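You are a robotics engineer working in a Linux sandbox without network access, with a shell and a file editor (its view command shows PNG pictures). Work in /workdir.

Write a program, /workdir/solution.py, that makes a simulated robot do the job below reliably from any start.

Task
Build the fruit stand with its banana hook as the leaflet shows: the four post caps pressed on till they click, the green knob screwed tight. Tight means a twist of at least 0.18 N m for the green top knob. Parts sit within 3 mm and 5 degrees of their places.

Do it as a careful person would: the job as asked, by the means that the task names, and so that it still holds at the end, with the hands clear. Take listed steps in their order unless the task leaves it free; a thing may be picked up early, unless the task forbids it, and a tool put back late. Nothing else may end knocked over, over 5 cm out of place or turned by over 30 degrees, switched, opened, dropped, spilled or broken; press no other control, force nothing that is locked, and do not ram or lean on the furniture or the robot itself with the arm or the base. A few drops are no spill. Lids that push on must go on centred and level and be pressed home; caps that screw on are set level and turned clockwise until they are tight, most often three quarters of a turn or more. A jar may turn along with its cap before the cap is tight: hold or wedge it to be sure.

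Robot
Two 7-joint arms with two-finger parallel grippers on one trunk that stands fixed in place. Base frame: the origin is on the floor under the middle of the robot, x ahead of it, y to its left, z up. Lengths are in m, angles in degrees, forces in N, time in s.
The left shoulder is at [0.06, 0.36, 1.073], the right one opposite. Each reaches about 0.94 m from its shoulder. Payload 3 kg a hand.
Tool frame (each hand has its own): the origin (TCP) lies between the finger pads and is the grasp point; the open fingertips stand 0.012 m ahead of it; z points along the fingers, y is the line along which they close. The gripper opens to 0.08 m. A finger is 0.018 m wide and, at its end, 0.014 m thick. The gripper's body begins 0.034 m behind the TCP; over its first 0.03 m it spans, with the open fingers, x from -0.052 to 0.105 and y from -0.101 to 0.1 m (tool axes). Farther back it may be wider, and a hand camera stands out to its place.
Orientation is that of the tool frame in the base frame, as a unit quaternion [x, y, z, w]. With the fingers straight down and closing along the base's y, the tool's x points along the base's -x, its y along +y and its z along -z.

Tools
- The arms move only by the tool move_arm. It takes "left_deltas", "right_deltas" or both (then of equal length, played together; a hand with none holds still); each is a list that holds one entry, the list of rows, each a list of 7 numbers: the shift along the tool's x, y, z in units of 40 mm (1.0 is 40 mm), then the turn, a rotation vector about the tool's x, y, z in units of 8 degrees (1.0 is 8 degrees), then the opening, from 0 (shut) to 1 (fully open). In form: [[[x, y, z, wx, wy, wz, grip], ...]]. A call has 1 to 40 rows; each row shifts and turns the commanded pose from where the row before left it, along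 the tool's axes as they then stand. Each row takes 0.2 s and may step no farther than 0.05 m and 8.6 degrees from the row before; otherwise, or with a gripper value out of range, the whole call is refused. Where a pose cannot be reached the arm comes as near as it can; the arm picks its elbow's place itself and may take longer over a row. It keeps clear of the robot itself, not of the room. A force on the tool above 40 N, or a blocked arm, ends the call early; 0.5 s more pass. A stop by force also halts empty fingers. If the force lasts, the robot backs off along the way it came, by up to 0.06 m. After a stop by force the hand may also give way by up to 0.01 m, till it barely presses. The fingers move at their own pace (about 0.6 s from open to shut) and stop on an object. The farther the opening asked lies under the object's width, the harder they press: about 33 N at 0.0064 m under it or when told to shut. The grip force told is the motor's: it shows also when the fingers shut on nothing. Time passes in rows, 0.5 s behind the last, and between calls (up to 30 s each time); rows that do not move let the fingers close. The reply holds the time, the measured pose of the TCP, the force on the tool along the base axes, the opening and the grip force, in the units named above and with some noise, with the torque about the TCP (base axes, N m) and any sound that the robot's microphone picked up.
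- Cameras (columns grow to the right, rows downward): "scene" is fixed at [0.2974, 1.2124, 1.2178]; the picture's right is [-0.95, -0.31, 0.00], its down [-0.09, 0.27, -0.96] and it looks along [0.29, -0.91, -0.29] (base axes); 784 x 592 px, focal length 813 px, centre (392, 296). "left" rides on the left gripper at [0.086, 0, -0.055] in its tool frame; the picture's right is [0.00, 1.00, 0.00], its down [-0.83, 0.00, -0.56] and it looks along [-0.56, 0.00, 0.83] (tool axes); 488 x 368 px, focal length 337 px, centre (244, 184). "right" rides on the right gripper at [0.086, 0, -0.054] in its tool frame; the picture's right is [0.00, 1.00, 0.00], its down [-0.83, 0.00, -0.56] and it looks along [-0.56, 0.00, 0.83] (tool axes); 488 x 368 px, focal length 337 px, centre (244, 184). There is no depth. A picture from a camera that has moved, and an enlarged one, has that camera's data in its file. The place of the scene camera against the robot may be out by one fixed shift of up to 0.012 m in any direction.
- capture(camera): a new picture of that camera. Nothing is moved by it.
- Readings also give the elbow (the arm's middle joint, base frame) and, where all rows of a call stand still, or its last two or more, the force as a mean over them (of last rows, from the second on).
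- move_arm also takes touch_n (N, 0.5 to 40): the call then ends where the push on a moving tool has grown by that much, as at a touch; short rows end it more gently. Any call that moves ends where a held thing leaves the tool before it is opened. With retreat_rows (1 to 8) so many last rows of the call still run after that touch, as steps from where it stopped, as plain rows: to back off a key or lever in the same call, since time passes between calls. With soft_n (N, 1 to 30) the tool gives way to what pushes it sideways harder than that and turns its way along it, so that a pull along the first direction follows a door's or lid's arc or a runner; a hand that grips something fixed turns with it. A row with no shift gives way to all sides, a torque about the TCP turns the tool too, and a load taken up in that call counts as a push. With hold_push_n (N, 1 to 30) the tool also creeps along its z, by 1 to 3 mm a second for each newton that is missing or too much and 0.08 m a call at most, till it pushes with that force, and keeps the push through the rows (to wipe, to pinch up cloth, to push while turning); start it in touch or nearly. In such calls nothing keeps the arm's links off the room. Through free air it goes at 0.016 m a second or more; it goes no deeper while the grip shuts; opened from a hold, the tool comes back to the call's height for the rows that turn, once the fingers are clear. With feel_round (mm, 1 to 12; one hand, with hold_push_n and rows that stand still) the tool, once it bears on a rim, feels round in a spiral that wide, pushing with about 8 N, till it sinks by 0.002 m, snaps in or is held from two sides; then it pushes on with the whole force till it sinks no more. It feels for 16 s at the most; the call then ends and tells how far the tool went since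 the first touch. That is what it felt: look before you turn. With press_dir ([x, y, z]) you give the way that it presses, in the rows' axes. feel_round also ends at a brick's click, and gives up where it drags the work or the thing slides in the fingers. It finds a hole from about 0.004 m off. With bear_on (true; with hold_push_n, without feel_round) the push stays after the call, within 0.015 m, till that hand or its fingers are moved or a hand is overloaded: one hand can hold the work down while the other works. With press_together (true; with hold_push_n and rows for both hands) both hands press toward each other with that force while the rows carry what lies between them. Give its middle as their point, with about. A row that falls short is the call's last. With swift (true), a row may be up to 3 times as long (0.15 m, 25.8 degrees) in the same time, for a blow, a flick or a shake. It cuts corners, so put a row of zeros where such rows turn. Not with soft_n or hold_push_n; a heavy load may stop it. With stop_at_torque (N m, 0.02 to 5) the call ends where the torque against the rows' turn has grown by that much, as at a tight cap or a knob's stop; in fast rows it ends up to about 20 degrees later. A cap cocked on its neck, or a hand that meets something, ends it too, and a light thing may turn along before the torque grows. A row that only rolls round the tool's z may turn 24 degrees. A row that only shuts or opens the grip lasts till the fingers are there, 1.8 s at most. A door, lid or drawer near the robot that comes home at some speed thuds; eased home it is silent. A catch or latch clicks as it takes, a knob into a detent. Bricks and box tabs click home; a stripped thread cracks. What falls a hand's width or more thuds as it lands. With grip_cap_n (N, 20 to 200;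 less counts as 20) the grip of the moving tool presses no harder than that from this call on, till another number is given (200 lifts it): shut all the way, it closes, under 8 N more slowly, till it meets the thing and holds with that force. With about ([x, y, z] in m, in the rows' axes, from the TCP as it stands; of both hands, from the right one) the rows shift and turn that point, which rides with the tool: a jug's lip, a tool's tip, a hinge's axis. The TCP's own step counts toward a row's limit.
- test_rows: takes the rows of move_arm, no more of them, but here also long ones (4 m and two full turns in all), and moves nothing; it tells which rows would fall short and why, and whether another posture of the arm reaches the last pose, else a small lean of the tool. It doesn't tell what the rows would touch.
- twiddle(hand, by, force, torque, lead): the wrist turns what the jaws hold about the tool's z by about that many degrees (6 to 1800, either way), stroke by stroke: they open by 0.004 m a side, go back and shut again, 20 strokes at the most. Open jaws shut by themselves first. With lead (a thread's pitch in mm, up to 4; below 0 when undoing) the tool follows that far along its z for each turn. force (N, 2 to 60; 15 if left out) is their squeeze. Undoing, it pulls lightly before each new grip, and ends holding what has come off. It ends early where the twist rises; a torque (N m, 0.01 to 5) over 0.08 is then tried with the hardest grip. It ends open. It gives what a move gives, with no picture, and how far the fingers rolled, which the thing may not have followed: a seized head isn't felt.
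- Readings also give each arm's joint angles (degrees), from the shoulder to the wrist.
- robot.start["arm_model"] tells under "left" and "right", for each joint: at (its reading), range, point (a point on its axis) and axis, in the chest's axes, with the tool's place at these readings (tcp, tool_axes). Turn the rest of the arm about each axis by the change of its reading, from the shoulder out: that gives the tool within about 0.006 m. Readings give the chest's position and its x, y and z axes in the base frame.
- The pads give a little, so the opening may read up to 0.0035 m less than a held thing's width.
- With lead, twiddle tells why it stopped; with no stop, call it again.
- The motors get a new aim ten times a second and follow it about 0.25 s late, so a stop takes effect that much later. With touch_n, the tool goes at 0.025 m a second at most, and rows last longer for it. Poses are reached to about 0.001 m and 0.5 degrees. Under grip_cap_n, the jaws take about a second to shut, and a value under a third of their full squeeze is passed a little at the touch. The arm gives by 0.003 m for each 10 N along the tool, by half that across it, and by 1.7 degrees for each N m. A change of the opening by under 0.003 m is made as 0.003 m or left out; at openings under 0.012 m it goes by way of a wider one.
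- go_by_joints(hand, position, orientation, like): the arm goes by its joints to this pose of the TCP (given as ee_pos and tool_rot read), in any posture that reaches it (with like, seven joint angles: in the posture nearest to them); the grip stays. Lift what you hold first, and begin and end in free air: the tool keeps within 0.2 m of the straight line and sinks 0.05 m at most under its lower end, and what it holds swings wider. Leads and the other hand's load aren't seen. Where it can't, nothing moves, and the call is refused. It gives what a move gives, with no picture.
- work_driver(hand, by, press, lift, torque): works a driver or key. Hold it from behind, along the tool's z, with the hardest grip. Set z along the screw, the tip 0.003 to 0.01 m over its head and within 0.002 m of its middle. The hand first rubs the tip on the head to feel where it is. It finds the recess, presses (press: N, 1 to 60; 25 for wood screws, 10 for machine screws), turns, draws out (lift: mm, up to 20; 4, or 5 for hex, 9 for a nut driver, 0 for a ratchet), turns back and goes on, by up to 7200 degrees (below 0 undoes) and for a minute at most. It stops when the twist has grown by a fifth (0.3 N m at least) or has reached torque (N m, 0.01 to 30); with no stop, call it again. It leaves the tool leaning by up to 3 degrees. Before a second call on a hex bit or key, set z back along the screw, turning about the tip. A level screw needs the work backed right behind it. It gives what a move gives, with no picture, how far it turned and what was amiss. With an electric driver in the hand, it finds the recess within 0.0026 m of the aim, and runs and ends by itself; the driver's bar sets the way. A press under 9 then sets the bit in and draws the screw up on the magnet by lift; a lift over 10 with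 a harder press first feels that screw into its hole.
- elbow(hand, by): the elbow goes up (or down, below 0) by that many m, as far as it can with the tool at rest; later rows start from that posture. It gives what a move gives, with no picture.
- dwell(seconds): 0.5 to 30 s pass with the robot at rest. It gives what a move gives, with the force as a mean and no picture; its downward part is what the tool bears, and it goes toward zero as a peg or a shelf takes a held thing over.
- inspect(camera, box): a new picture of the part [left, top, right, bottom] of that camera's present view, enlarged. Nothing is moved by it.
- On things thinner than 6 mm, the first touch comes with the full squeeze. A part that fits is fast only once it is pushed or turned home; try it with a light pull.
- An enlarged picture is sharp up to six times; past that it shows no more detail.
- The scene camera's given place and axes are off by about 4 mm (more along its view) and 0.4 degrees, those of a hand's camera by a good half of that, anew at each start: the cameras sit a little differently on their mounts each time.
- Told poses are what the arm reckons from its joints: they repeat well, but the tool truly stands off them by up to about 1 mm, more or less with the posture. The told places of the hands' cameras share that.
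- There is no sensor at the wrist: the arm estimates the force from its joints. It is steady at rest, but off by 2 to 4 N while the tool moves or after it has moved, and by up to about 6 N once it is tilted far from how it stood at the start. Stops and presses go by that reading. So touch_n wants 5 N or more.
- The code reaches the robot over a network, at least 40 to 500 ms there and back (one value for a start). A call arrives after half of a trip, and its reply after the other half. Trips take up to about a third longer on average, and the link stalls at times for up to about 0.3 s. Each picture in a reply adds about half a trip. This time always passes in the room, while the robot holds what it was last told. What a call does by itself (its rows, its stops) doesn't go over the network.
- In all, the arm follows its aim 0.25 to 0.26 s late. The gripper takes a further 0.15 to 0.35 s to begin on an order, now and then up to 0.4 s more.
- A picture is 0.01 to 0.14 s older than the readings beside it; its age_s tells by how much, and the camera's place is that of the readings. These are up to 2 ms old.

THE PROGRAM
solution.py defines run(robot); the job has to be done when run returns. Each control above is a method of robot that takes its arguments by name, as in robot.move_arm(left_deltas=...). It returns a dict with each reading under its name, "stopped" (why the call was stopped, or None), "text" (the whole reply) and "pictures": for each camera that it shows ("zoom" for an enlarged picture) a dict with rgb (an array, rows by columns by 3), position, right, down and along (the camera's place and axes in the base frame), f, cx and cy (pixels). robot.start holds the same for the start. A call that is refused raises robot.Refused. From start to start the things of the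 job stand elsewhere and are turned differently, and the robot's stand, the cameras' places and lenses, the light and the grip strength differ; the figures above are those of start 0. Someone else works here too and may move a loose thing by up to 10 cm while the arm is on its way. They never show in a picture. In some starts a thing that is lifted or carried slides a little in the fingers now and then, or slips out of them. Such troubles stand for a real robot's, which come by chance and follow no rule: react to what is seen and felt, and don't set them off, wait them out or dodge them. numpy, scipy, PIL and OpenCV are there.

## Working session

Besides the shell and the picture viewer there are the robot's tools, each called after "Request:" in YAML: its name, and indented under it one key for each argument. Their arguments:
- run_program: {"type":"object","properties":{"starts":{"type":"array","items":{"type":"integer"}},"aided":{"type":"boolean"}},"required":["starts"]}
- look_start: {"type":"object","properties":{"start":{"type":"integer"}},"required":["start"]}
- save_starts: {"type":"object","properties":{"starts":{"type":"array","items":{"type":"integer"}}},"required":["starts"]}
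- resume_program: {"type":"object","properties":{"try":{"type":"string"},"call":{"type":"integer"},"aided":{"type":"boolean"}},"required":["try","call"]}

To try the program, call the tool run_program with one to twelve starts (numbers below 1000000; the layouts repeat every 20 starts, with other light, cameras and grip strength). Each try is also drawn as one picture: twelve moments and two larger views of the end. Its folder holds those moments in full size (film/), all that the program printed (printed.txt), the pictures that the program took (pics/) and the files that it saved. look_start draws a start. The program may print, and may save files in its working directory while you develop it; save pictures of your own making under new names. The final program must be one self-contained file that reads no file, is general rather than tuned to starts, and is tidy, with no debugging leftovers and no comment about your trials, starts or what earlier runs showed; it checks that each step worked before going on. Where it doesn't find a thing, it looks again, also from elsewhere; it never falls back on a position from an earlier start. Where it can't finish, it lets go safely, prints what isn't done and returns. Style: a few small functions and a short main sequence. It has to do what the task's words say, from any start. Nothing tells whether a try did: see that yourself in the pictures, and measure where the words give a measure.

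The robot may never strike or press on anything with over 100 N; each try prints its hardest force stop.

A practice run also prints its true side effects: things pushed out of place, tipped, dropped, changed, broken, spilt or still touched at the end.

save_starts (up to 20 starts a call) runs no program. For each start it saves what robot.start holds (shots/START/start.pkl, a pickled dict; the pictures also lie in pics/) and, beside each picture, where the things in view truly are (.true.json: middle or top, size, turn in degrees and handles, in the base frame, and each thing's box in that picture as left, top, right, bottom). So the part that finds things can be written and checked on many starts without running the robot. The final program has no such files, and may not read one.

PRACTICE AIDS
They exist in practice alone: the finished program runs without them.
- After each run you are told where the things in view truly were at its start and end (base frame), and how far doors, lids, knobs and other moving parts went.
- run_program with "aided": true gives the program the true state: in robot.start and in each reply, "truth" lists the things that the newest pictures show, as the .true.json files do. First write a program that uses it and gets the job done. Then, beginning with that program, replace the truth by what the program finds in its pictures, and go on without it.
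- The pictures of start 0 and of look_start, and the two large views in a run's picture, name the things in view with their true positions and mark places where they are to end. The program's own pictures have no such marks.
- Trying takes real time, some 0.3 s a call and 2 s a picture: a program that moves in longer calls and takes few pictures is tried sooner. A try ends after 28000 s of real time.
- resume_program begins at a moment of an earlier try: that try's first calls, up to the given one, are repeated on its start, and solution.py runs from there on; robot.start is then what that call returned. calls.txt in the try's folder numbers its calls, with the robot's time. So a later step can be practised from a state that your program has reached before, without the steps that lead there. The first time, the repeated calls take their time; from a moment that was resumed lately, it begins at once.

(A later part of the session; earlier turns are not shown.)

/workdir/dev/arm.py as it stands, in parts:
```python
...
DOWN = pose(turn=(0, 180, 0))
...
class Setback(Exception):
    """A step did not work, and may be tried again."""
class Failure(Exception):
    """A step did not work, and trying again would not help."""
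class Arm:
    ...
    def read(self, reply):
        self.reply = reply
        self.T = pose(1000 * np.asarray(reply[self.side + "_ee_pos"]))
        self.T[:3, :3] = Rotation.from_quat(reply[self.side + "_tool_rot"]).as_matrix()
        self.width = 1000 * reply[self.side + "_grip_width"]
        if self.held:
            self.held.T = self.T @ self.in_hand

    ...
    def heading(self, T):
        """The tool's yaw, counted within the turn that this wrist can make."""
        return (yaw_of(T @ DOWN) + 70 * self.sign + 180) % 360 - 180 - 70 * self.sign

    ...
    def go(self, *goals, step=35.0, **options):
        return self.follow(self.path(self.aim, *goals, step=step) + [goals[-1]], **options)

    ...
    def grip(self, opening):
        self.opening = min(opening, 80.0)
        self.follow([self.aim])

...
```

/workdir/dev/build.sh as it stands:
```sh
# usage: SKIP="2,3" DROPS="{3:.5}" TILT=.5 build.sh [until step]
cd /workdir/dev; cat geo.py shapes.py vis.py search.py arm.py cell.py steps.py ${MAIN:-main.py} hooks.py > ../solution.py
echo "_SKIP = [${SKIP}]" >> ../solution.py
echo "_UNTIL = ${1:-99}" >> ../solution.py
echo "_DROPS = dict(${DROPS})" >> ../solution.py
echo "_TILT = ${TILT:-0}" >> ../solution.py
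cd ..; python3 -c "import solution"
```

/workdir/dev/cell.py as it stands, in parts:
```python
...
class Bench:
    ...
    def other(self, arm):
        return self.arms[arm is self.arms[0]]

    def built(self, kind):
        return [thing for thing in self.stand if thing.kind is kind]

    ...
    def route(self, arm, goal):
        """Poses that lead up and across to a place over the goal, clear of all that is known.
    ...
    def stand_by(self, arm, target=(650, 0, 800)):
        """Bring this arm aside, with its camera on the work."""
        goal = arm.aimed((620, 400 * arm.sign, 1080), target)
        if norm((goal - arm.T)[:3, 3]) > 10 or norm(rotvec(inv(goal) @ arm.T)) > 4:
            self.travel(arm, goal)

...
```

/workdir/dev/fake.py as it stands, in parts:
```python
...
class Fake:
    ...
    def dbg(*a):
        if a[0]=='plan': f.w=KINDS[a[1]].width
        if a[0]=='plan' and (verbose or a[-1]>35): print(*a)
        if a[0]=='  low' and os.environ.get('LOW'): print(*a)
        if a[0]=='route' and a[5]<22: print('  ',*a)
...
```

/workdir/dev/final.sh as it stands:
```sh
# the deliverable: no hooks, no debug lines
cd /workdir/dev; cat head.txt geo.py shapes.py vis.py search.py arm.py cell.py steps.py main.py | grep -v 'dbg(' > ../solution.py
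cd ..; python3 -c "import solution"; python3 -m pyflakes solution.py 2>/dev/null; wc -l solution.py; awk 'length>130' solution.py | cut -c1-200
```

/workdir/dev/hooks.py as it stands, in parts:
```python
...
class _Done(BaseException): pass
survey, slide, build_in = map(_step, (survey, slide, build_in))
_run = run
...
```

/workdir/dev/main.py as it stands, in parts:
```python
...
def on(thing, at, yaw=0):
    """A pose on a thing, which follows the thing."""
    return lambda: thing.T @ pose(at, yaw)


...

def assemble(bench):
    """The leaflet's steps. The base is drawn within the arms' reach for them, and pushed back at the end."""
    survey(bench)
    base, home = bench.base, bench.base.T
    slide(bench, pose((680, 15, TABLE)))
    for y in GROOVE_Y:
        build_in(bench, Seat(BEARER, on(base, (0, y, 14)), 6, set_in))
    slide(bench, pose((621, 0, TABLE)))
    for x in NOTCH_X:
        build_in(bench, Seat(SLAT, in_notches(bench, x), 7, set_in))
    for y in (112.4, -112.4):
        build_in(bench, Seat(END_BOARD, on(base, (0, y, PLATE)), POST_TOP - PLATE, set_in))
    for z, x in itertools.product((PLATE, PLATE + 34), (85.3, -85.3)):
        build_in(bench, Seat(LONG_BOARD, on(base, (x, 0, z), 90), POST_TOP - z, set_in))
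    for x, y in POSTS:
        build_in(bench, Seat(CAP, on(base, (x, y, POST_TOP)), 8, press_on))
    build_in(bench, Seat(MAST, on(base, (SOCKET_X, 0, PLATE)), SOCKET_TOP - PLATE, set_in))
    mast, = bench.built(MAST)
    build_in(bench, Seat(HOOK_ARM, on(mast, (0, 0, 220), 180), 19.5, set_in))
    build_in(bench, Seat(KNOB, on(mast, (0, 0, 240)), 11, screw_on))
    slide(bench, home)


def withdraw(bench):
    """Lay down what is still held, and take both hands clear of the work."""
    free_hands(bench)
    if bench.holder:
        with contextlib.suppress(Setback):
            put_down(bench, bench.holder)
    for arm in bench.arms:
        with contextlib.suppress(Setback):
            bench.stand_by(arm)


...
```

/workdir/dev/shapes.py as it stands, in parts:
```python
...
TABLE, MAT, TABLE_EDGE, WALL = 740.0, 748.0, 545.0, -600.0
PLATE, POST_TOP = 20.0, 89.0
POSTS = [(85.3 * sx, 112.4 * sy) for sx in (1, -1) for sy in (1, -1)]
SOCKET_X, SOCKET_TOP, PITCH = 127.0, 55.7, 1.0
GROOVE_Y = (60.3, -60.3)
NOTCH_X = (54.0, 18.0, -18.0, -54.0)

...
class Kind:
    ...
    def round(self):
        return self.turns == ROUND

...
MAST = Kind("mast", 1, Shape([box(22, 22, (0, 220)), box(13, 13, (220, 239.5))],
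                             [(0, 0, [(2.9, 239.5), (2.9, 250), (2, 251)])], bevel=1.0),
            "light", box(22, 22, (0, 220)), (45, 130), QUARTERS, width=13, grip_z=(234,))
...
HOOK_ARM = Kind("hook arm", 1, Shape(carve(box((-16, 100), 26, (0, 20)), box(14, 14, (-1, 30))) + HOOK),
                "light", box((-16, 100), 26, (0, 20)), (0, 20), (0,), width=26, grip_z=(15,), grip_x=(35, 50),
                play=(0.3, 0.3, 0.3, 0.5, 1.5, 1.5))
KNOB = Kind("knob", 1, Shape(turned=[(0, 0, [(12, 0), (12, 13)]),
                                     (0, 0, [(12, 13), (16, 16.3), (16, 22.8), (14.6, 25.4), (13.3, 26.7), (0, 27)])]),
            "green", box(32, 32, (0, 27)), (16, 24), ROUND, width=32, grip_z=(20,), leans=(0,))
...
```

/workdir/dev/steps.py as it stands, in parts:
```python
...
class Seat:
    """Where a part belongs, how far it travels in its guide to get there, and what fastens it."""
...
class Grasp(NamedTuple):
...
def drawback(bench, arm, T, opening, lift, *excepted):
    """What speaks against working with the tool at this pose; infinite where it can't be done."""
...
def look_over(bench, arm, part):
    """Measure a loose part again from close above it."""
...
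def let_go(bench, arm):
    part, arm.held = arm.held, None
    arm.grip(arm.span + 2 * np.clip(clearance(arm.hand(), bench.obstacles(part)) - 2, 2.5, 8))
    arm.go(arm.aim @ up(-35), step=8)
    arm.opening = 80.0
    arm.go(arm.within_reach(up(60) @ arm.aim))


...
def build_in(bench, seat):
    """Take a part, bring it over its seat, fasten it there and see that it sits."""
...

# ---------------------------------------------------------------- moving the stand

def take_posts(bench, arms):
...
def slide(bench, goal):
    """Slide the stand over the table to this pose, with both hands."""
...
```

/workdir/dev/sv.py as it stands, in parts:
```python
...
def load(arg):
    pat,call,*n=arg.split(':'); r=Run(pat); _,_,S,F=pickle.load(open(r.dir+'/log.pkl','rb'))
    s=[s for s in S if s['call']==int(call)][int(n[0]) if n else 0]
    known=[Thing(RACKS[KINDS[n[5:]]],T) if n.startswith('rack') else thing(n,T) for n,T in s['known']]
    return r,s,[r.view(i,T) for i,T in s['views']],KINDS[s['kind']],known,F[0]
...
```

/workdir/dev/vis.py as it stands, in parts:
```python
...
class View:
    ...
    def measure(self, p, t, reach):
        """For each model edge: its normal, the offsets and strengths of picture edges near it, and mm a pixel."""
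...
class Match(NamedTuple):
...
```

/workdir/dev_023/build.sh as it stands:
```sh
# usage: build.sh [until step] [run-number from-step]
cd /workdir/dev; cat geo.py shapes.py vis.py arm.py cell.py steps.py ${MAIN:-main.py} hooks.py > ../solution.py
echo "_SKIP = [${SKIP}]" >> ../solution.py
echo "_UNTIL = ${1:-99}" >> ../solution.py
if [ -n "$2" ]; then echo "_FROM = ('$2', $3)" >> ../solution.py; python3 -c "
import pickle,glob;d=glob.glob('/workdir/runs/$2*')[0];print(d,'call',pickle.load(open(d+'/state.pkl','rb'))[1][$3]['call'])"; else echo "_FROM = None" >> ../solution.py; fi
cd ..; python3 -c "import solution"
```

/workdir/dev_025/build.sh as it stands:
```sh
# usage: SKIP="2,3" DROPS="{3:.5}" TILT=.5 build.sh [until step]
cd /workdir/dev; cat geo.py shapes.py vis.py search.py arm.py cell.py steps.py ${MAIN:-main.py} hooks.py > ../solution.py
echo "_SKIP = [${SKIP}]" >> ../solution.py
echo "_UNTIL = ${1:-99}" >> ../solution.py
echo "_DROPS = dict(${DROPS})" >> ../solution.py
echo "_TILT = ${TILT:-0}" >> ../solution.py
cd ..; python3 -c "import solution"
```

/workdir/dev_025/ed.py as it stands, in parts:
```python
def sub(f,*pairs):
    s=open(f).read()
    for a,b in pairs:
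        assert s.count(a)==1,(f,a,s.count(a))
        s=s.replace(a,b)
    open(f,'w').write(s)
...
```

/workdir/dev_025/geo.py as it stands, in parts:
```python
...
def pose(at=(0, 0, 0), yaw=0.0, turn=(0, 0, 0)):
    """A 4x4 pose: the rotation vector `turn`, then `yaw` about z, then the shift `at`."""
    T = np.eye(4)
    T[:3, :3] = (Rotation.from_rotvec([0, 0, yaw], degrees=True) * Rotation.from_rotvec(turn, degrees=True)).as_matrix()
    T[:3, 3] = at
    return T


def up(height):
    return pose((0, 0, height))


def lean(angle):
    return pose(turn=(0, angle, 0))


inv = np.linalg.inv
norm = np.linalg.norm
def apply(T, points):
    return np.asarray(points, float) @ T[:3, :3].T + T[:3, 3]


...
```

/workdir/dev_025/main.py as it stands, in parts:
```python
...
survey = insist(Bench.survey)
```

View /workdir/pics/m.png

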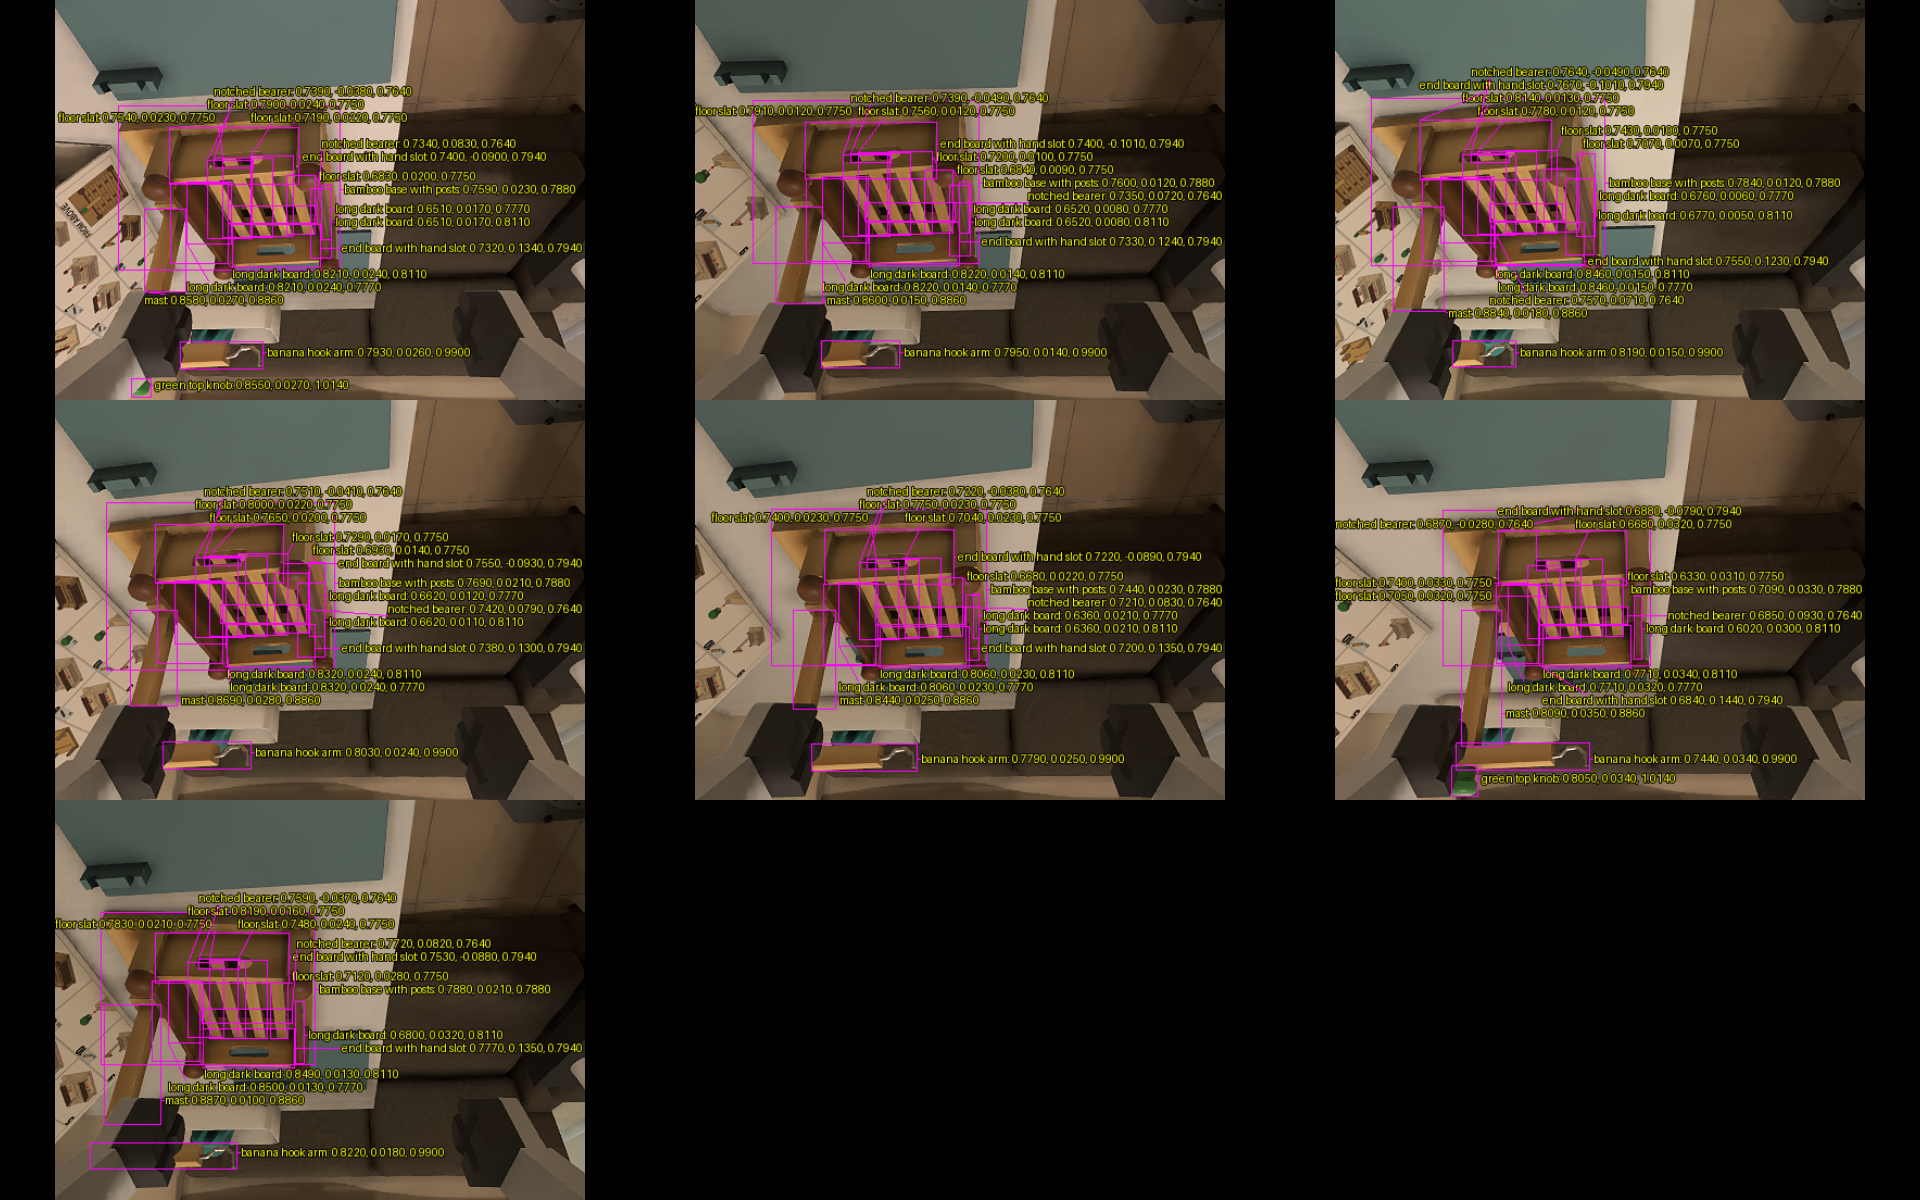

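```bash
cd /workdir/dev
python3 - <<'EOF'
s=open('main.py').read()
a=s.index('def assemble'); b=s.index('def withdraw')
new='''def truth(bench, label):
    seen = {}
    for cam in ("scene", "left"):
        r = bench.robot.capture(camera=cam)
        tr = r.get("truth")
        tr = tr if isinstance(tr, list) else sum((v if isinstance(v, list) else v.get("things", []) for v in tr.values() if not isinstance(v, float)), [])
        for t in tr: seen[t["name"]] = t
    b = seen["bamboo base with posts"]
    B = pose(np.array(b["centre"]) * 1000, (b["yaw"] + 135) % 90 - 45) @ pose((104.2, 0, 0))
    print(label, {n[:5]: (apply(inv(B), np.array(t["centre"]) * 1000).round(1).tolist(), t["tilt"]) for n, t in seen.items() if n[:4] in ("mast", "gree", "bana") and t["centre"][2] > 0.88})


def assemble(bench):
    survey(bench)
    base, home = bench.base, bench.base.T
    slide(bench, pose((621, 0, TABLE)))
    build_in(bench, Seat(MAST, on(base, (SOCKET_X, 0, PLATE)), SOCKET_TOP - PLATE, set_in))
    truth(bench, "mast")
    mast, = bench.built(MAST)
    build_in(bench, Seat(HOOK_ARM, on(mast, (0, 0, 220), 180), 19.5, set_in))
    truth(bench, "arm")
    build_in(bench, Seat(KNOB, on(mast, (0, 0, 240)), 11, screw_on))
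    truth(bench, "knob")
    bench.robot.dwell(seconds=30)
    truth(bench, "knob+30")
    knob, = bench.built(KNOB)
    arm = bench.arms[1]
    for reach in (10, 3):
        measure(bench, arm, knob, 3)
    print("seen", (inv(base.T) @ knob.T)[:3, 3])
    turn = pose(yaw=90 * (arm.heading(arm.T) > 45)) @ DOWN
    at = lambda x, z: pose(apply(base.T, (SOCKET_X + x, 0, PLATE + 240 + 20 + z))) @ turn
    x0 = (inv(base.T) @ knob.T)[0, 3] - SOCKET_X
    arm.go(at(x0, 35)); arm.opening = 50
    arm.go(at(x0, 0), step=5)
    arm.grip(0)
    print("width", arm.width, arm.heading(arm.T))
    arm.go(at(7, 0), step=2)
    print(arm.reply["right_wrist_force"])
    truth(bench, "back")
    arm.go(at(0, 0), step=2)
    truth(bench, "mid")
    arm.grip(50)
    arm.go(arm.aim @ up(-35), step=8)
    truth(bench, "free")
    bench.stand_by(arm)
    for k in range(3):
        bench.robot.dwell(seconds=30)
        truth(bench, "free+30")
    slide(bench, home)
    truth(bench, "home")


'''
open('m1.py','w').write(s[:a]+new+s[b:])
EOF
MAIN=m1.py sh build.sh
```

```text
(no output)
```

Request:
run_program:
  starts: [130,131]
  aided: true

```text
start 130: the program ran to its end; ended at 573 s after 186 calls; force stops 0; side effects: none; picture: runs/028_start130/film.png
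truly, at the start (base frame, m): bamboo base with posts middle [0.76, 0.023, 0.788], turned -88.0 degrees; long dark board middle [0.867, 0.325, 0.765], turned -90.0 degrees; floor slat middle [0.713, 0.325, 0.755], turned -90.0 degrees; long dark board middle [0.829, 0.325, 0.765], turned -90.0 degrees; floor slat middle [0.669, 0.325, 0.755], turned -90.0 degrees; long dark board middle [0.791, 0.325, 0.765], turned -90.0 degrees; floor slat middle [0.625, 0.325, 0.755], turned -90.0 degrees; long dark board middle [0.753, 0.325, 0.765], turned -90.0 degrees; floor slat middle [0.581, 0.325, 0.755], turned -90.0 degrees; end board with hand slot middle [0.859, -0.227, 0.782], turned -89.0 degrees; notched bearer middle [0.698, -0.159, 0.758], turned -89.0 degrees; end board with hand slot middle [0.819, -0.227, 0.782], turned -89.0 degrees; notched bearer middle [0.699, -0.204, 0.758], turned -89.0 degrees; mast middle [0.841, -0.377, 0.873], turned -89.0 degrees; banana hook arm middle [0.697, -0.259, 0.76], turned -89.0 degrees; green top knob middle [0.61, -0.36, 0.761], turned -89.0 degrees
truly, at the end (base frame, m): bamboo base with posts middle [0.76, 0.023, 0.788], turned -88.0 degrees; long dark board middle [0.867, 0.325, 0.765], turned -90.0 degrees; floor slat middle [0.713, 0.325, 0.755], turned -90.0 degrees; long dark board middle [0.829, 0.325, 0.765], turned -90.0 degrees; floor slat middle [0.669, 0.325, 0.755], turned -90.0 degrees; long dark board middle [0.791, 0.325, 0.765], turned -90.0 degrees; floor slat middle [0.625, 0.325, 0.755], turned -90.0 degrees; long dark board middle [0.753, 0.325, 0.765], turned -90.0 degrees; floor slat middle [0.581, 0.325, 0.755], turned -90.0 degrees; end board with hand slot middle [0.859, -0.227, 0.782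], turned -89.0 degrees; notched bearer middle [0.698, -0.159, 0.758], turned -89.0 degrees; end board with hand slot middle [0.819, -0.227, 0.782], turned -89.0 degrees; notched bearer middle [0.699, -0.204, 0.758], turned -89.0 degrees; mast middle [0.859, 0.027, 0.886], turned -88.0 degrees; banana hook arm middle [0.794, 0.025, 0.99], turned -89.0 degrees; green top knob middle [0.856, 0.026, 1.014], turned -176.0 degrees
mast {'mast': ([-1.2, 0.0, 97.0], 0)}
arm {'mast': ([-4.2, 0.0, 98.0], 2), 'banan': ([-69.2, 0.0, 199.0], 5)}
knob {'mast': ([-3.2, 0.0, 98.0], 1), 'banan': ([-67.2, 0.0, 203.0], 1), 'green': ([-6.2, 0.0, 226.0], 1)}
knob+30 {'mast': ([-3.2, 0.0, 98.0], 1), 'banan': ([-67.2, 0.0, 203.0], 1), 'green': ([-6.2, 0.0, 226.0], 1)}
seen [121.96   0.35 260.46]
width 31.0 -0.22918281247557104
[-4.2, -0.1, 0.3]
back {'mast': ([1.8, -1.0, 98.0], 2), 'banan': ([-57.2, -1.0, 206.0], 2), 'green': ([4.8, -1.0, 226.0], 2)}
mid {'mast': ([-1.2, 0.0, 98.0], 0), 'banan': ([-62.2, -1.0, 204.0], 0), 'green': ([-0.2, 0.0, 225.0], 0)}
free {'mast': ([-2.2, -1.0, 98.0], 0), 'banan': ([-64.2, -1.0, 204.0], 0), 'green': ([-2.2, -1.0, 225.0], 0)}
free+30 {'mast': ([-2.2, -1.0, 98.0], 0), 'banan': ([-64.2, -1.0, 204.0], 0), 'green': ([-2.2, -1.0, 225.0], 0)}
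free+30 {'mast': ([-2.2, -1.0, 98.0], 0), 'banan': ([-64.2, -1.0, 204.0], 0), 'green': ([-2.2, -1.0, 225.0], 0)}
free+30 {'mast': ([-2.2, -1.0, 98.0], 0), 'banan': ([-64.2, -1.0, 204.0], 0), 'green': ([-2.2, -1.0, 225.0], 0)}
home {'mast': ([-5.1, 0.5, 98.0], 2), 'banan': ([-70.2, 0.8, 202.0], 2), 'green': ([-8.2, -0.4, 226.0], 2)}
The fruit stand is built.

start 131: the program ran to its end; ended at 551 s after 186 calls; force stops 0; side effects: none; picture: runs/028_start131/film.png
truly, at the start (base frame, m): bamboo base with posts middle [0.762, 0.013, 0.788], turned -88.0 degrees; long dark board middle [0.867, 0.325, 0.765], turned -90.0 degrees; floor slat middle [0.713, 0.325, 0.755], turned -90.0 degrees; long dark board middle [0.829, 0.325, 0.765], turned -90.0 degrees; floor slat middle [0.669, 0.325, 0.755], turned -90.0 degrees; long dark board middle [0.791, 0.325, 0.765], turned -90.0 degrees; floor slat middle [0.625, 0.325, 0.755], turned -90.0 degrees; long dark board middle [0.753, 0.325, 0.765], turned -90.0 degrees; floor slat middle [0.581, 0.325, 0.755], turned -90.0 degrees; end board with hand slot middle [0.866, -0.241, 0.782], turned -93.0 degrees; notched bearer middle [0.709, -0.164, 0.758], turned -93.0 degrees; end board with hand slot middle [0.826, -0.239, 0.782], turned -93.0 degrees; notched bearer middle [0.707, -0.209, 0.758], turned -93.0 degrees; mast middle [0.839, -0.39, 0.873], turned -93.0 degrees; banana hook arm middle [0.702, -0.264, 0.76], turned -93.0 degrees; green top knob middle [0.61, -0.36, 0.761], turned -93.0 degrees
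truly, at the end (base frame, m): bamboo base with posts middle [0.761, 0.012, 0.788], turned -88.0 degrees; long dark board middle [0.867, 0.325, 0.765], turned -90.0 degrees; floor slat middle [0.713, 0.325, 0.755], turned -90.0 degrees; long dark board middle [0.829, 0.325, 0.765], turned -90.0 degrees; floor slat middle [0.669, 0.325, 0.755], turned -90.0 degrees; long dark board middle [0.791, 0.325, 0.765], turned -90.0 degrees; floor slat middle [0.625, 0.325, 0.755], turned -90.0 degrees; long dark board middle [0.753, 0.325, 0.765], turned -90.0 degrees; floor slat middle [0.581, 0.325, 0.755], turned -90.0 degrees; end board with hand slot middle [0.866, -0.241, 0.782], turned -93.0 degrees; notched bearer middle [0.709, -0.164, 0.758], turned -93.0 degrees; end board with hand slot middle [0.826, -0.239, 0.782], turned -93.0 degrees; notched bearer middle [0.707, -0.209, 0.758], turned -93.0 degrees; mast middle [0.861, 0.016, 0.886], turned -88.0 degrees; banana hook arm middle [0.796, 0.014, 0.99], turned -89.0 degrees; green top knob middle [0.857, 0.016, 1.014], turned -174.0 degrees
mast {'mast': ([-1.2, 0.0, 97.0], 0)}
arm {'mast': ([-4.2, 0.0, 98.0], 2), 'banan': ([-70.2, 0.0, 199.0], 5)}
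knob {'mast': ([-3.2, 0.0, 98.0], 1), 'banan': ([-67.2, -1.0, 203.0], 1), 'green': ([-6.2, 0.0, 226.0], 1)}
knob+30 {'mast': ([-3.2, 0.0, 98.0], 1), 'banan': ([-67.2, -1.0, 203.0], 1), 'green': ([-6.2, 0.0, 226.0], 1)}
seen [122.2    0.04 260.47]
width 31.0 0.22918281247557104
[-3.7, -0.9, -0.8]
back {'mast': ([1.8, 0.0, 98.0], 2), 'banan': ([-56.2, -1.0, 206.0], 2), 'green': ([5.8, -1.0, 226.0], 2)}
mid {'mast': ([-1.2, 0.0, 98.0], 0), 'banan': ([-63.2, -1.0, 204.0], 0), 'green': ([-0.2, 0.0, 225.0], 0)}
free {'mast': ([-2.2, 0.0, 98.0], 0), 'banan': ([-65.2, 0.0, 204.0], 0), 'green': ([-3.2, 0.0, 225.0], 0)}
free+30 {'mast': ([-2.2, 0.0, 98.0], 0), 'banan': ([-65.2, 0.0, 204.0], 0), 'green': ([-3.2, 0.0, 225.0], 0)}
free+30 {'mast': ([-2.2, 0.0, 98.0], 0), 'banan': ([-65.2, 0.0, 204.0], 0), 'green': ([-3.2, 0.0, 225.0], 0)}
free+30 {'mast': ([-2.2, 0.0, 98.0], 0), 'banan': ([-65.2, 0.0, 204.0], 0), 'green': ([-3.2, 0.0, 225.0], 0)}
home {'mast': ([-4.1, 0.5, 98.0], 2), 'banan': ([-69.2, 0.8, 202.0], 2), 'green': ([-8.1, 0.6, 226.0], 2)}
The fruit stand is built.
```

```bash
cd /workdir/dev
sed -n 82,106p steps.py; sed -n 480,506p steps.py; tail -14 steps.py; sed -n 16,64p main.py; cat head.txt
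```

```text
def take(bench, grasp):
    """Pick a part up and lift it; returns the arm."""
    _, arm, part, hold, width, cant = grasp
    dbg('plan', part.kind.name, arm.side, part.T[:3, 3], 'hold', hold[:3, 3], hold[:3, 2], 'cant', rotvec(cant)[0], 'head', arm.heading(part.T @ hold).round(), 'cost', round(grasp.cost, 1))
    bench.in_work, arm.opening = part, 80.0
    bench.balked.append(part.T @ hold)
    bench.travel(arm, arm.within_reach(up(60) @ part.T @ hold @ cant @ up(-40)))
    part.T = look_over(bench, arm, part)
    goal = part.T @ hold @ cant
    arm.go(goal @ up(-40), step=15, touch_n=10)
    look_over(bench, arm, part)
    openings = (width + spare for spare in (20, 17, 14, 11, 8))
    arm.grip(next((wide for wide in openings if clearance(arm.hand(goal, wide), bench.obstacles(part)) > 2), width + 4.5))
    if arm.go(goal, step=5, touch_n=10):
        raise Setback(f"the fingers met something over the {part.kind.name}")
    arm.pinch(part, hold, width)
    bench.balked.pop()
    arm.go(up(45) @ arm.aim, step=8)
    arm.check_hold()
    return arm


def let_go(bench, arm):


def insist(step):
    """Make a step look at everything anew and try again after a setback; each second time with a new grasp."""
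    def tries(bench, *goal):
        for attempt in range(6):
            try:
                if attempt:
                    free_hands(bench)
                    bench.survey()
                if bench.holder and attempt % 2 == 0:
                    put_down(bench, bench.holder)
                return step(bench, *goal)
            except Setback as setback:
                dbg('SETBACK', setback)
                print(f"Setback: {str(setback).split(';')[0]}.")
        raise Failure("a step went wrong six times")
    return tries


@insist
def survey(bench):
    bench.survey()


@insist
def build_in(bench, seat):
    yaw = np.degrees(np.arctan2(*((left - right) * (-1, 1))))
    bench.move_stand(pose((*(left + right) / 2, TABLE), yaw) @ pose((85.3, 0, 0)))
    leave_posts(bench, bench.arms)
    if offsets(BASE.shape, bench.base.T, goal)[0] > 5:
        raise Setback("the stand did not slide all the way")


def see_stand(bench, arms):
    views = [bench.look(arm) for arm in arms]
    seen, share, *_ = refit(views, BASE, bench.base.T, bench.obstacles(bench.base), spread=0.7)
    dbg('see_stand', seen.T[:3, 3], yaw_of(seen.T).round(2), (inv(bench.base.T) @ seen.T)[:3, 3], round(share, 2))
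    if share < 0.4:
        raise Setback("the stand is not where it was")
    bench.move_stand(seen.T)


def assemble(bench):
    """The leaflet's steps. The base is drawn within the arms' reach for them, and pushed back at the end."""
    survey(bench)
    base, home = bench.base, bench.base.T
    slide(bench, pose((680, 15, TABLE)))
    for y in GROOVE_Y:
        build_in(bench, Seat(BEARER, on(base, (0, y, 14)), 6, set_in))
    slide(bench, pose((621, 0, TABLE)))
    for x in NOTCH_X:
        build_in(bench, Seat(SLAT, in_notches(bench, x), 7, set_in))
    for y in (112.4, -112.4):
        build_in(bench, Seat(END_BOARD, on(base, (0, y, PLATE)), POST_TOP - PLATE, set_in))
    for z, x in itertools.product((PLATE, PLATE + 34), (85.3, -85.3)):
        build_in(bench, Seat(LONG_BOARD, on(base, (x, 0, z), 90), POST_TOP - z, set_in))
    for x, y in POSTS:
        build_in(bench, Seat(CAP, on(base, (x, y, POST_TOP)), 8, press_on))
    build_in(bench, Seat(MAST, on(base, (SOCKET_X, 0, PLATE)), SOCKET_TOP - PLATE, set_in))
    mast, = bench.built(MAST)
    build_in(bench, Seat(HOOK_ARM, on(mast, (0, 0, 220), 180), 19.5, set_in))
    build_in(bench, Seat(KNOB, on(mast, (0, 0, 240)), 11, screw_on))
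    slide(bench, home)


def withdraw(bench):
    """Lay down what is still held, and take both hands clear of the work."""
    free_hands(bench)
    if bench.holder:
        with contextlib.suppress(Setback):
            put_down(bench, bench.holder)
    for arm in bench.arms:
        with contextlib.suppress(Setback):
            bench.stand_by(arm)


def run(robot):
    bench = Bench(robot)
    try:
        assemble(bench)
        print("The fruit stand is built.")
    except (Setback, Failure, robot.Refused) as trouble:
        dbg('FAILED', trouble)
        left = [f"{kind.name} ({kind.count - len(bench.built(kind))})" for kind in PARTS if len(bench.built(kind)) < kind.count]
        print(f"Stopped: {trouble}. Not built in: {', '.join(left) or 'nothing, but the stand is not back in its place'}.")
    with contextlib.suppress(robot.Refused):
        withdraw(bench)
"""Builds the fruit stand with its banana hook, in the order of its leaflet.

The parts are found by fitting models of their edges to the pictures of the hands' cameras. Each part is lined up over
its seat by sight, lowered by touch and then checked. After a setback the whole bench is looked at anew, and a part
that lies badly is set right by handing it over, laying it down or dragging it free.
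"""
```

```bash
cd /workdir/dev; python3 - <<'EOF'
from ed import *
sub('steps.py',
('''def take(bench, grasp):
    """Pick a part up and lift it; returns the arm."""
    _, arm, part, hold, width, cant = grasp
''','''def grab(bench, grasp):
    """Go to a part, see that it is there and shut the fingers on it; returns the arm."""
    _, arm, part, hold, width, cant = grasp
'''),
('''    bench.balked.pop()
    arm.go(up(45) @ arm.aim, step=8)
''','''    bench.balked.pop()
    return arm


def take(bench, grasp):
    """Pick a part up and lift it; returns the arm."""
    arm = grab(bench, grasp)
    arm.go(up(45) @ arm.aim, step=8)
'''),
('''                print(f"Setback: {str(setback).split(';')[0]}.")
        raise Failure("a step went wrong six times")
''','''                trouble = str(setback).split(";")[0]
                print(f"Setback: {trouble}.")
        raise Failure(f"after six tries, {trouble}")
'''),
('''# ---------------------------------------------------------------- moving the stand
''','''@insist
def set_upright(bench):
    """The hook arm's weight tips the mast within its socket: rock it back by the knob, and ease it upright."""
    knob, = bench.built(KNOB)
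    holds = [pose((0, 0, KNOB.grip_z[0]), yaw) @ DOWN @ lean(angle) for yaw in range(0, 360, 15) for angle in range(-55, 56, 5)]
    grasps = (Grasp(drawback(bench, arm, knob.T @ hold, 50, 45, knob) + 40 * (1 + hold[2, 2]), arm, knob, hold, KNOB.width)
              for arm in bench.arms for hold in holds)
    grasp = min(grasps, key=lambda grasp: grasp.cost)
    if grasp.cost == np.inf:
        raise Failure("the mast is out of reach and is left leaning")
    bench.stand_by(bench.other(grasp.arm))
    arm = grab(bench, grasp)

    def way_to(x):
        return (bench.base.T @ pose((SOCKET_X + x, 0, 0)) - knob.T)[:3, 3] * (1, 1, 0)

    for x in (MAST_PLAY, -1):
        arm.go(pose(way_to(x)) @ arm.aim, step=1.5, touch_n=8)
        dbg('rocked', way_to(0), arm.reply[arm.side + '_wrist_force'], arm.reply['stopped'])
    let_go(bench, arm)
    knob.T = look_over(bench, arm, knob)
    dbg('upright', way_to(0))
    if norm(way_to(0)) > 4:
        raise Setback("the mast leans")


# ---------------------------------------------------------------- moving the stand
'''))
sub('shapes.py',("SOCKET_X, SOCKET_TOP, PITCH = 127.0, 55.7, 1.0\n","SOCKET_X, SOCKET_TOP, PITCH = 127.0, 55.7, 1.0\nMAST_PLAY = 6.5   # how far the socket lets the mast's top swing each way\n"))
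sub('main.py',("    slide(bench, home)\n","    slide(bench, home)\n    set_upright(bench)\n"),
("or 'nothing, but the stand is not back in its place'}","or 'nothing'}"))
sub('hooks.py',("survey, slide, build_in = map(_step, (survey, slide, build_in))","survey, slide, build_in, set_upright = map(_step, (survey, slide, build_in, set_upright))"))
EOF
for n in 0 1 5 13 19 16 17; do python3 fake.py 1 $n | tail -3 | cut -c1-150; done; python3 - <<'EOF'
import json
print([ [t['centre'][:2]+[t['yaw']] for t in json.load(open(f'/workdir/shots/{n}/pics/000_scene.true.json'))['things'] if 'base' in t['name']][0] for n in range(20)])
EOF
```

```text
plan knob right [ 629. -363.  748.] hold [ 0.  0. 20.] [ 0.  0. -1.] cant 0.0 head 61.0 cost 7.8
plan knob left [ 805.06   25.45 1000.  ] hold [ 0.  0. 20.] [ 0.25 -0.07 -0.97] cant 0.0 head -12.0 cost 2.0
0 calls 389 rows 2370 cpu 14
plan knob right [ 616. -368.  748.] hold [ 0.  0. 20.] [ 0.  0. -1.] cant 0.0 head 62.0 cost 7.6
plan knob left [ 822.2   21.  1000. ] hold [ 0.  0. 20.] [ 0.33 -0.09 -0.94] cant 0.0 head -15.0 cost 3.0
1 calls 389 rows 2359 cpu 14
plan knob right [ 613. -366.  748.] hold [ 0.  0. 20.] [ 0.  0. -1.] cant 0.0 head 61.0 cost 7.6
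plan knob left [ 849.2   34.  1000. ] hold [ 0.  0. 20.] [ 0.41 -0.11 -0.91] cant 0.0 head -15.0 cost 4.3
5 calls 389 rows 2380 cpu 13
plan knob right [ 634. -370.  748.] hold [ 0.  0. 20.] [ 0.  0. -1.] cant 0.0 head 62.0 cost 7.8
plan knob left [ 889.06   17.45 1000.  ] hold [ 0.  0. 20.] [ 0.56 -0.32 -0.77] cant 0.0 head -27.0 cost 10.3
13 calls 389 rows 2424 cpu 13
plan knob right [ 615. -365.  748.] hold [ 0.  0. 20.] [ 0.  0. -1.] cant 0.0 head 60.0 cost 7.6
plan knob left [ 891.63    9.11 1000.  ] hold [ 0.  0. 20.] [ 0.56 -0.32 -0.77] cant 0.0 head -36.0 cost 10.2
19 calls 389 rows 2427 cpu 13
plan knob right [ 615. -365.  748.] hold [ 0.  0. 20.] [ 0.  0. -1.] cant 0.0 head 60.0 cost 7.6
plan knob left [ 814.18   34.82 1000.  ] hold [ 0.  0. 20.] [ 0.25 -0.07 -0.97] cant 0.0 head -14.0 cost 2.0
16 calls 389 rows 2360 cpu 14
plan knob right [ 615. -365.  748.] hold [ 0.  0. 20.] [ 0.  0. -1.] cant 0.0 head 60.0 cost 7.6
plan knob left [ 824.2   29.  1000. ] hold [ 0.  0. 20.] [ 0.33 -0.09 -0.94] cant 0.0 head -15.0 cost 3.0
17 calls 389 rows 2362 cpu 14
[[0.701, 0.02, -87.0], [0.718, 0.021, -90.0], [0.767, 0.017, -88.0], [0.75, 0.01, -93.0], [0.716, 0.017, -90.0], [0.745, 0.034, -90.0], [0.723, 0.008, -91.0], [0.735, 0.02, -90.0], [0.749, 0.034, -90.0], [0.787, 0.013, -89.0], [0.76, 0.023, -88.0], [0.762, 0.013, -88.0], [0.735, 0.02, -90.0], [0.785, 0.012, -87.0], [0.77, 0.019, -86.0], [0.746, 0.024, -89.0], [0.71, 0.033, -89.0], [0.72, 0.029, -90.0], [0.764, 0.033, -87.0], [0.788, 0.02, -96.0]]
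```

```bash
cd /workdir/dev; python3 - <<'EOF'
s=open('m1.py').read()
t=s[s.index('def truth'):s.index('def assemble')].replace('104.2','102.9')
s=open('main.py').read()
a=s.index('def assemble'); b=s.index('def withdraw')
new=t+'''def assemble(bench):
    survey(bench)
    base, home = bench.base, bench.base.T
    slide(bench, pose((621, 0, TABLE)))
    build_in(bench, Seat(MAST, on(base, (SOCKET_X, 0, PLATE)), SOCKET_TOP - PLATE, set_in))
    mast, = bench.built(MAST)
    build_in(bench, Seat(HOOK_ARM, on(mast, (0, 0, 220), 180), 19.5, set_in))
    build_in(bench, Seat(KNOB, on(mast, (0, 0, 240)), 11, screw_on))
    slide(bench, home)
    truth(bench, "home")
    set_upright(bench)
    truth(bench, "upright")
    withdraw(bench)
    bench.robot.dwell(seconds=30)
    truth(bench, "end")


'''
open('m1.py','w').write(s[:a]+new+s[b:])
EOF
MAIN=m1.py sh build.sh
```

```text
(no output)
```

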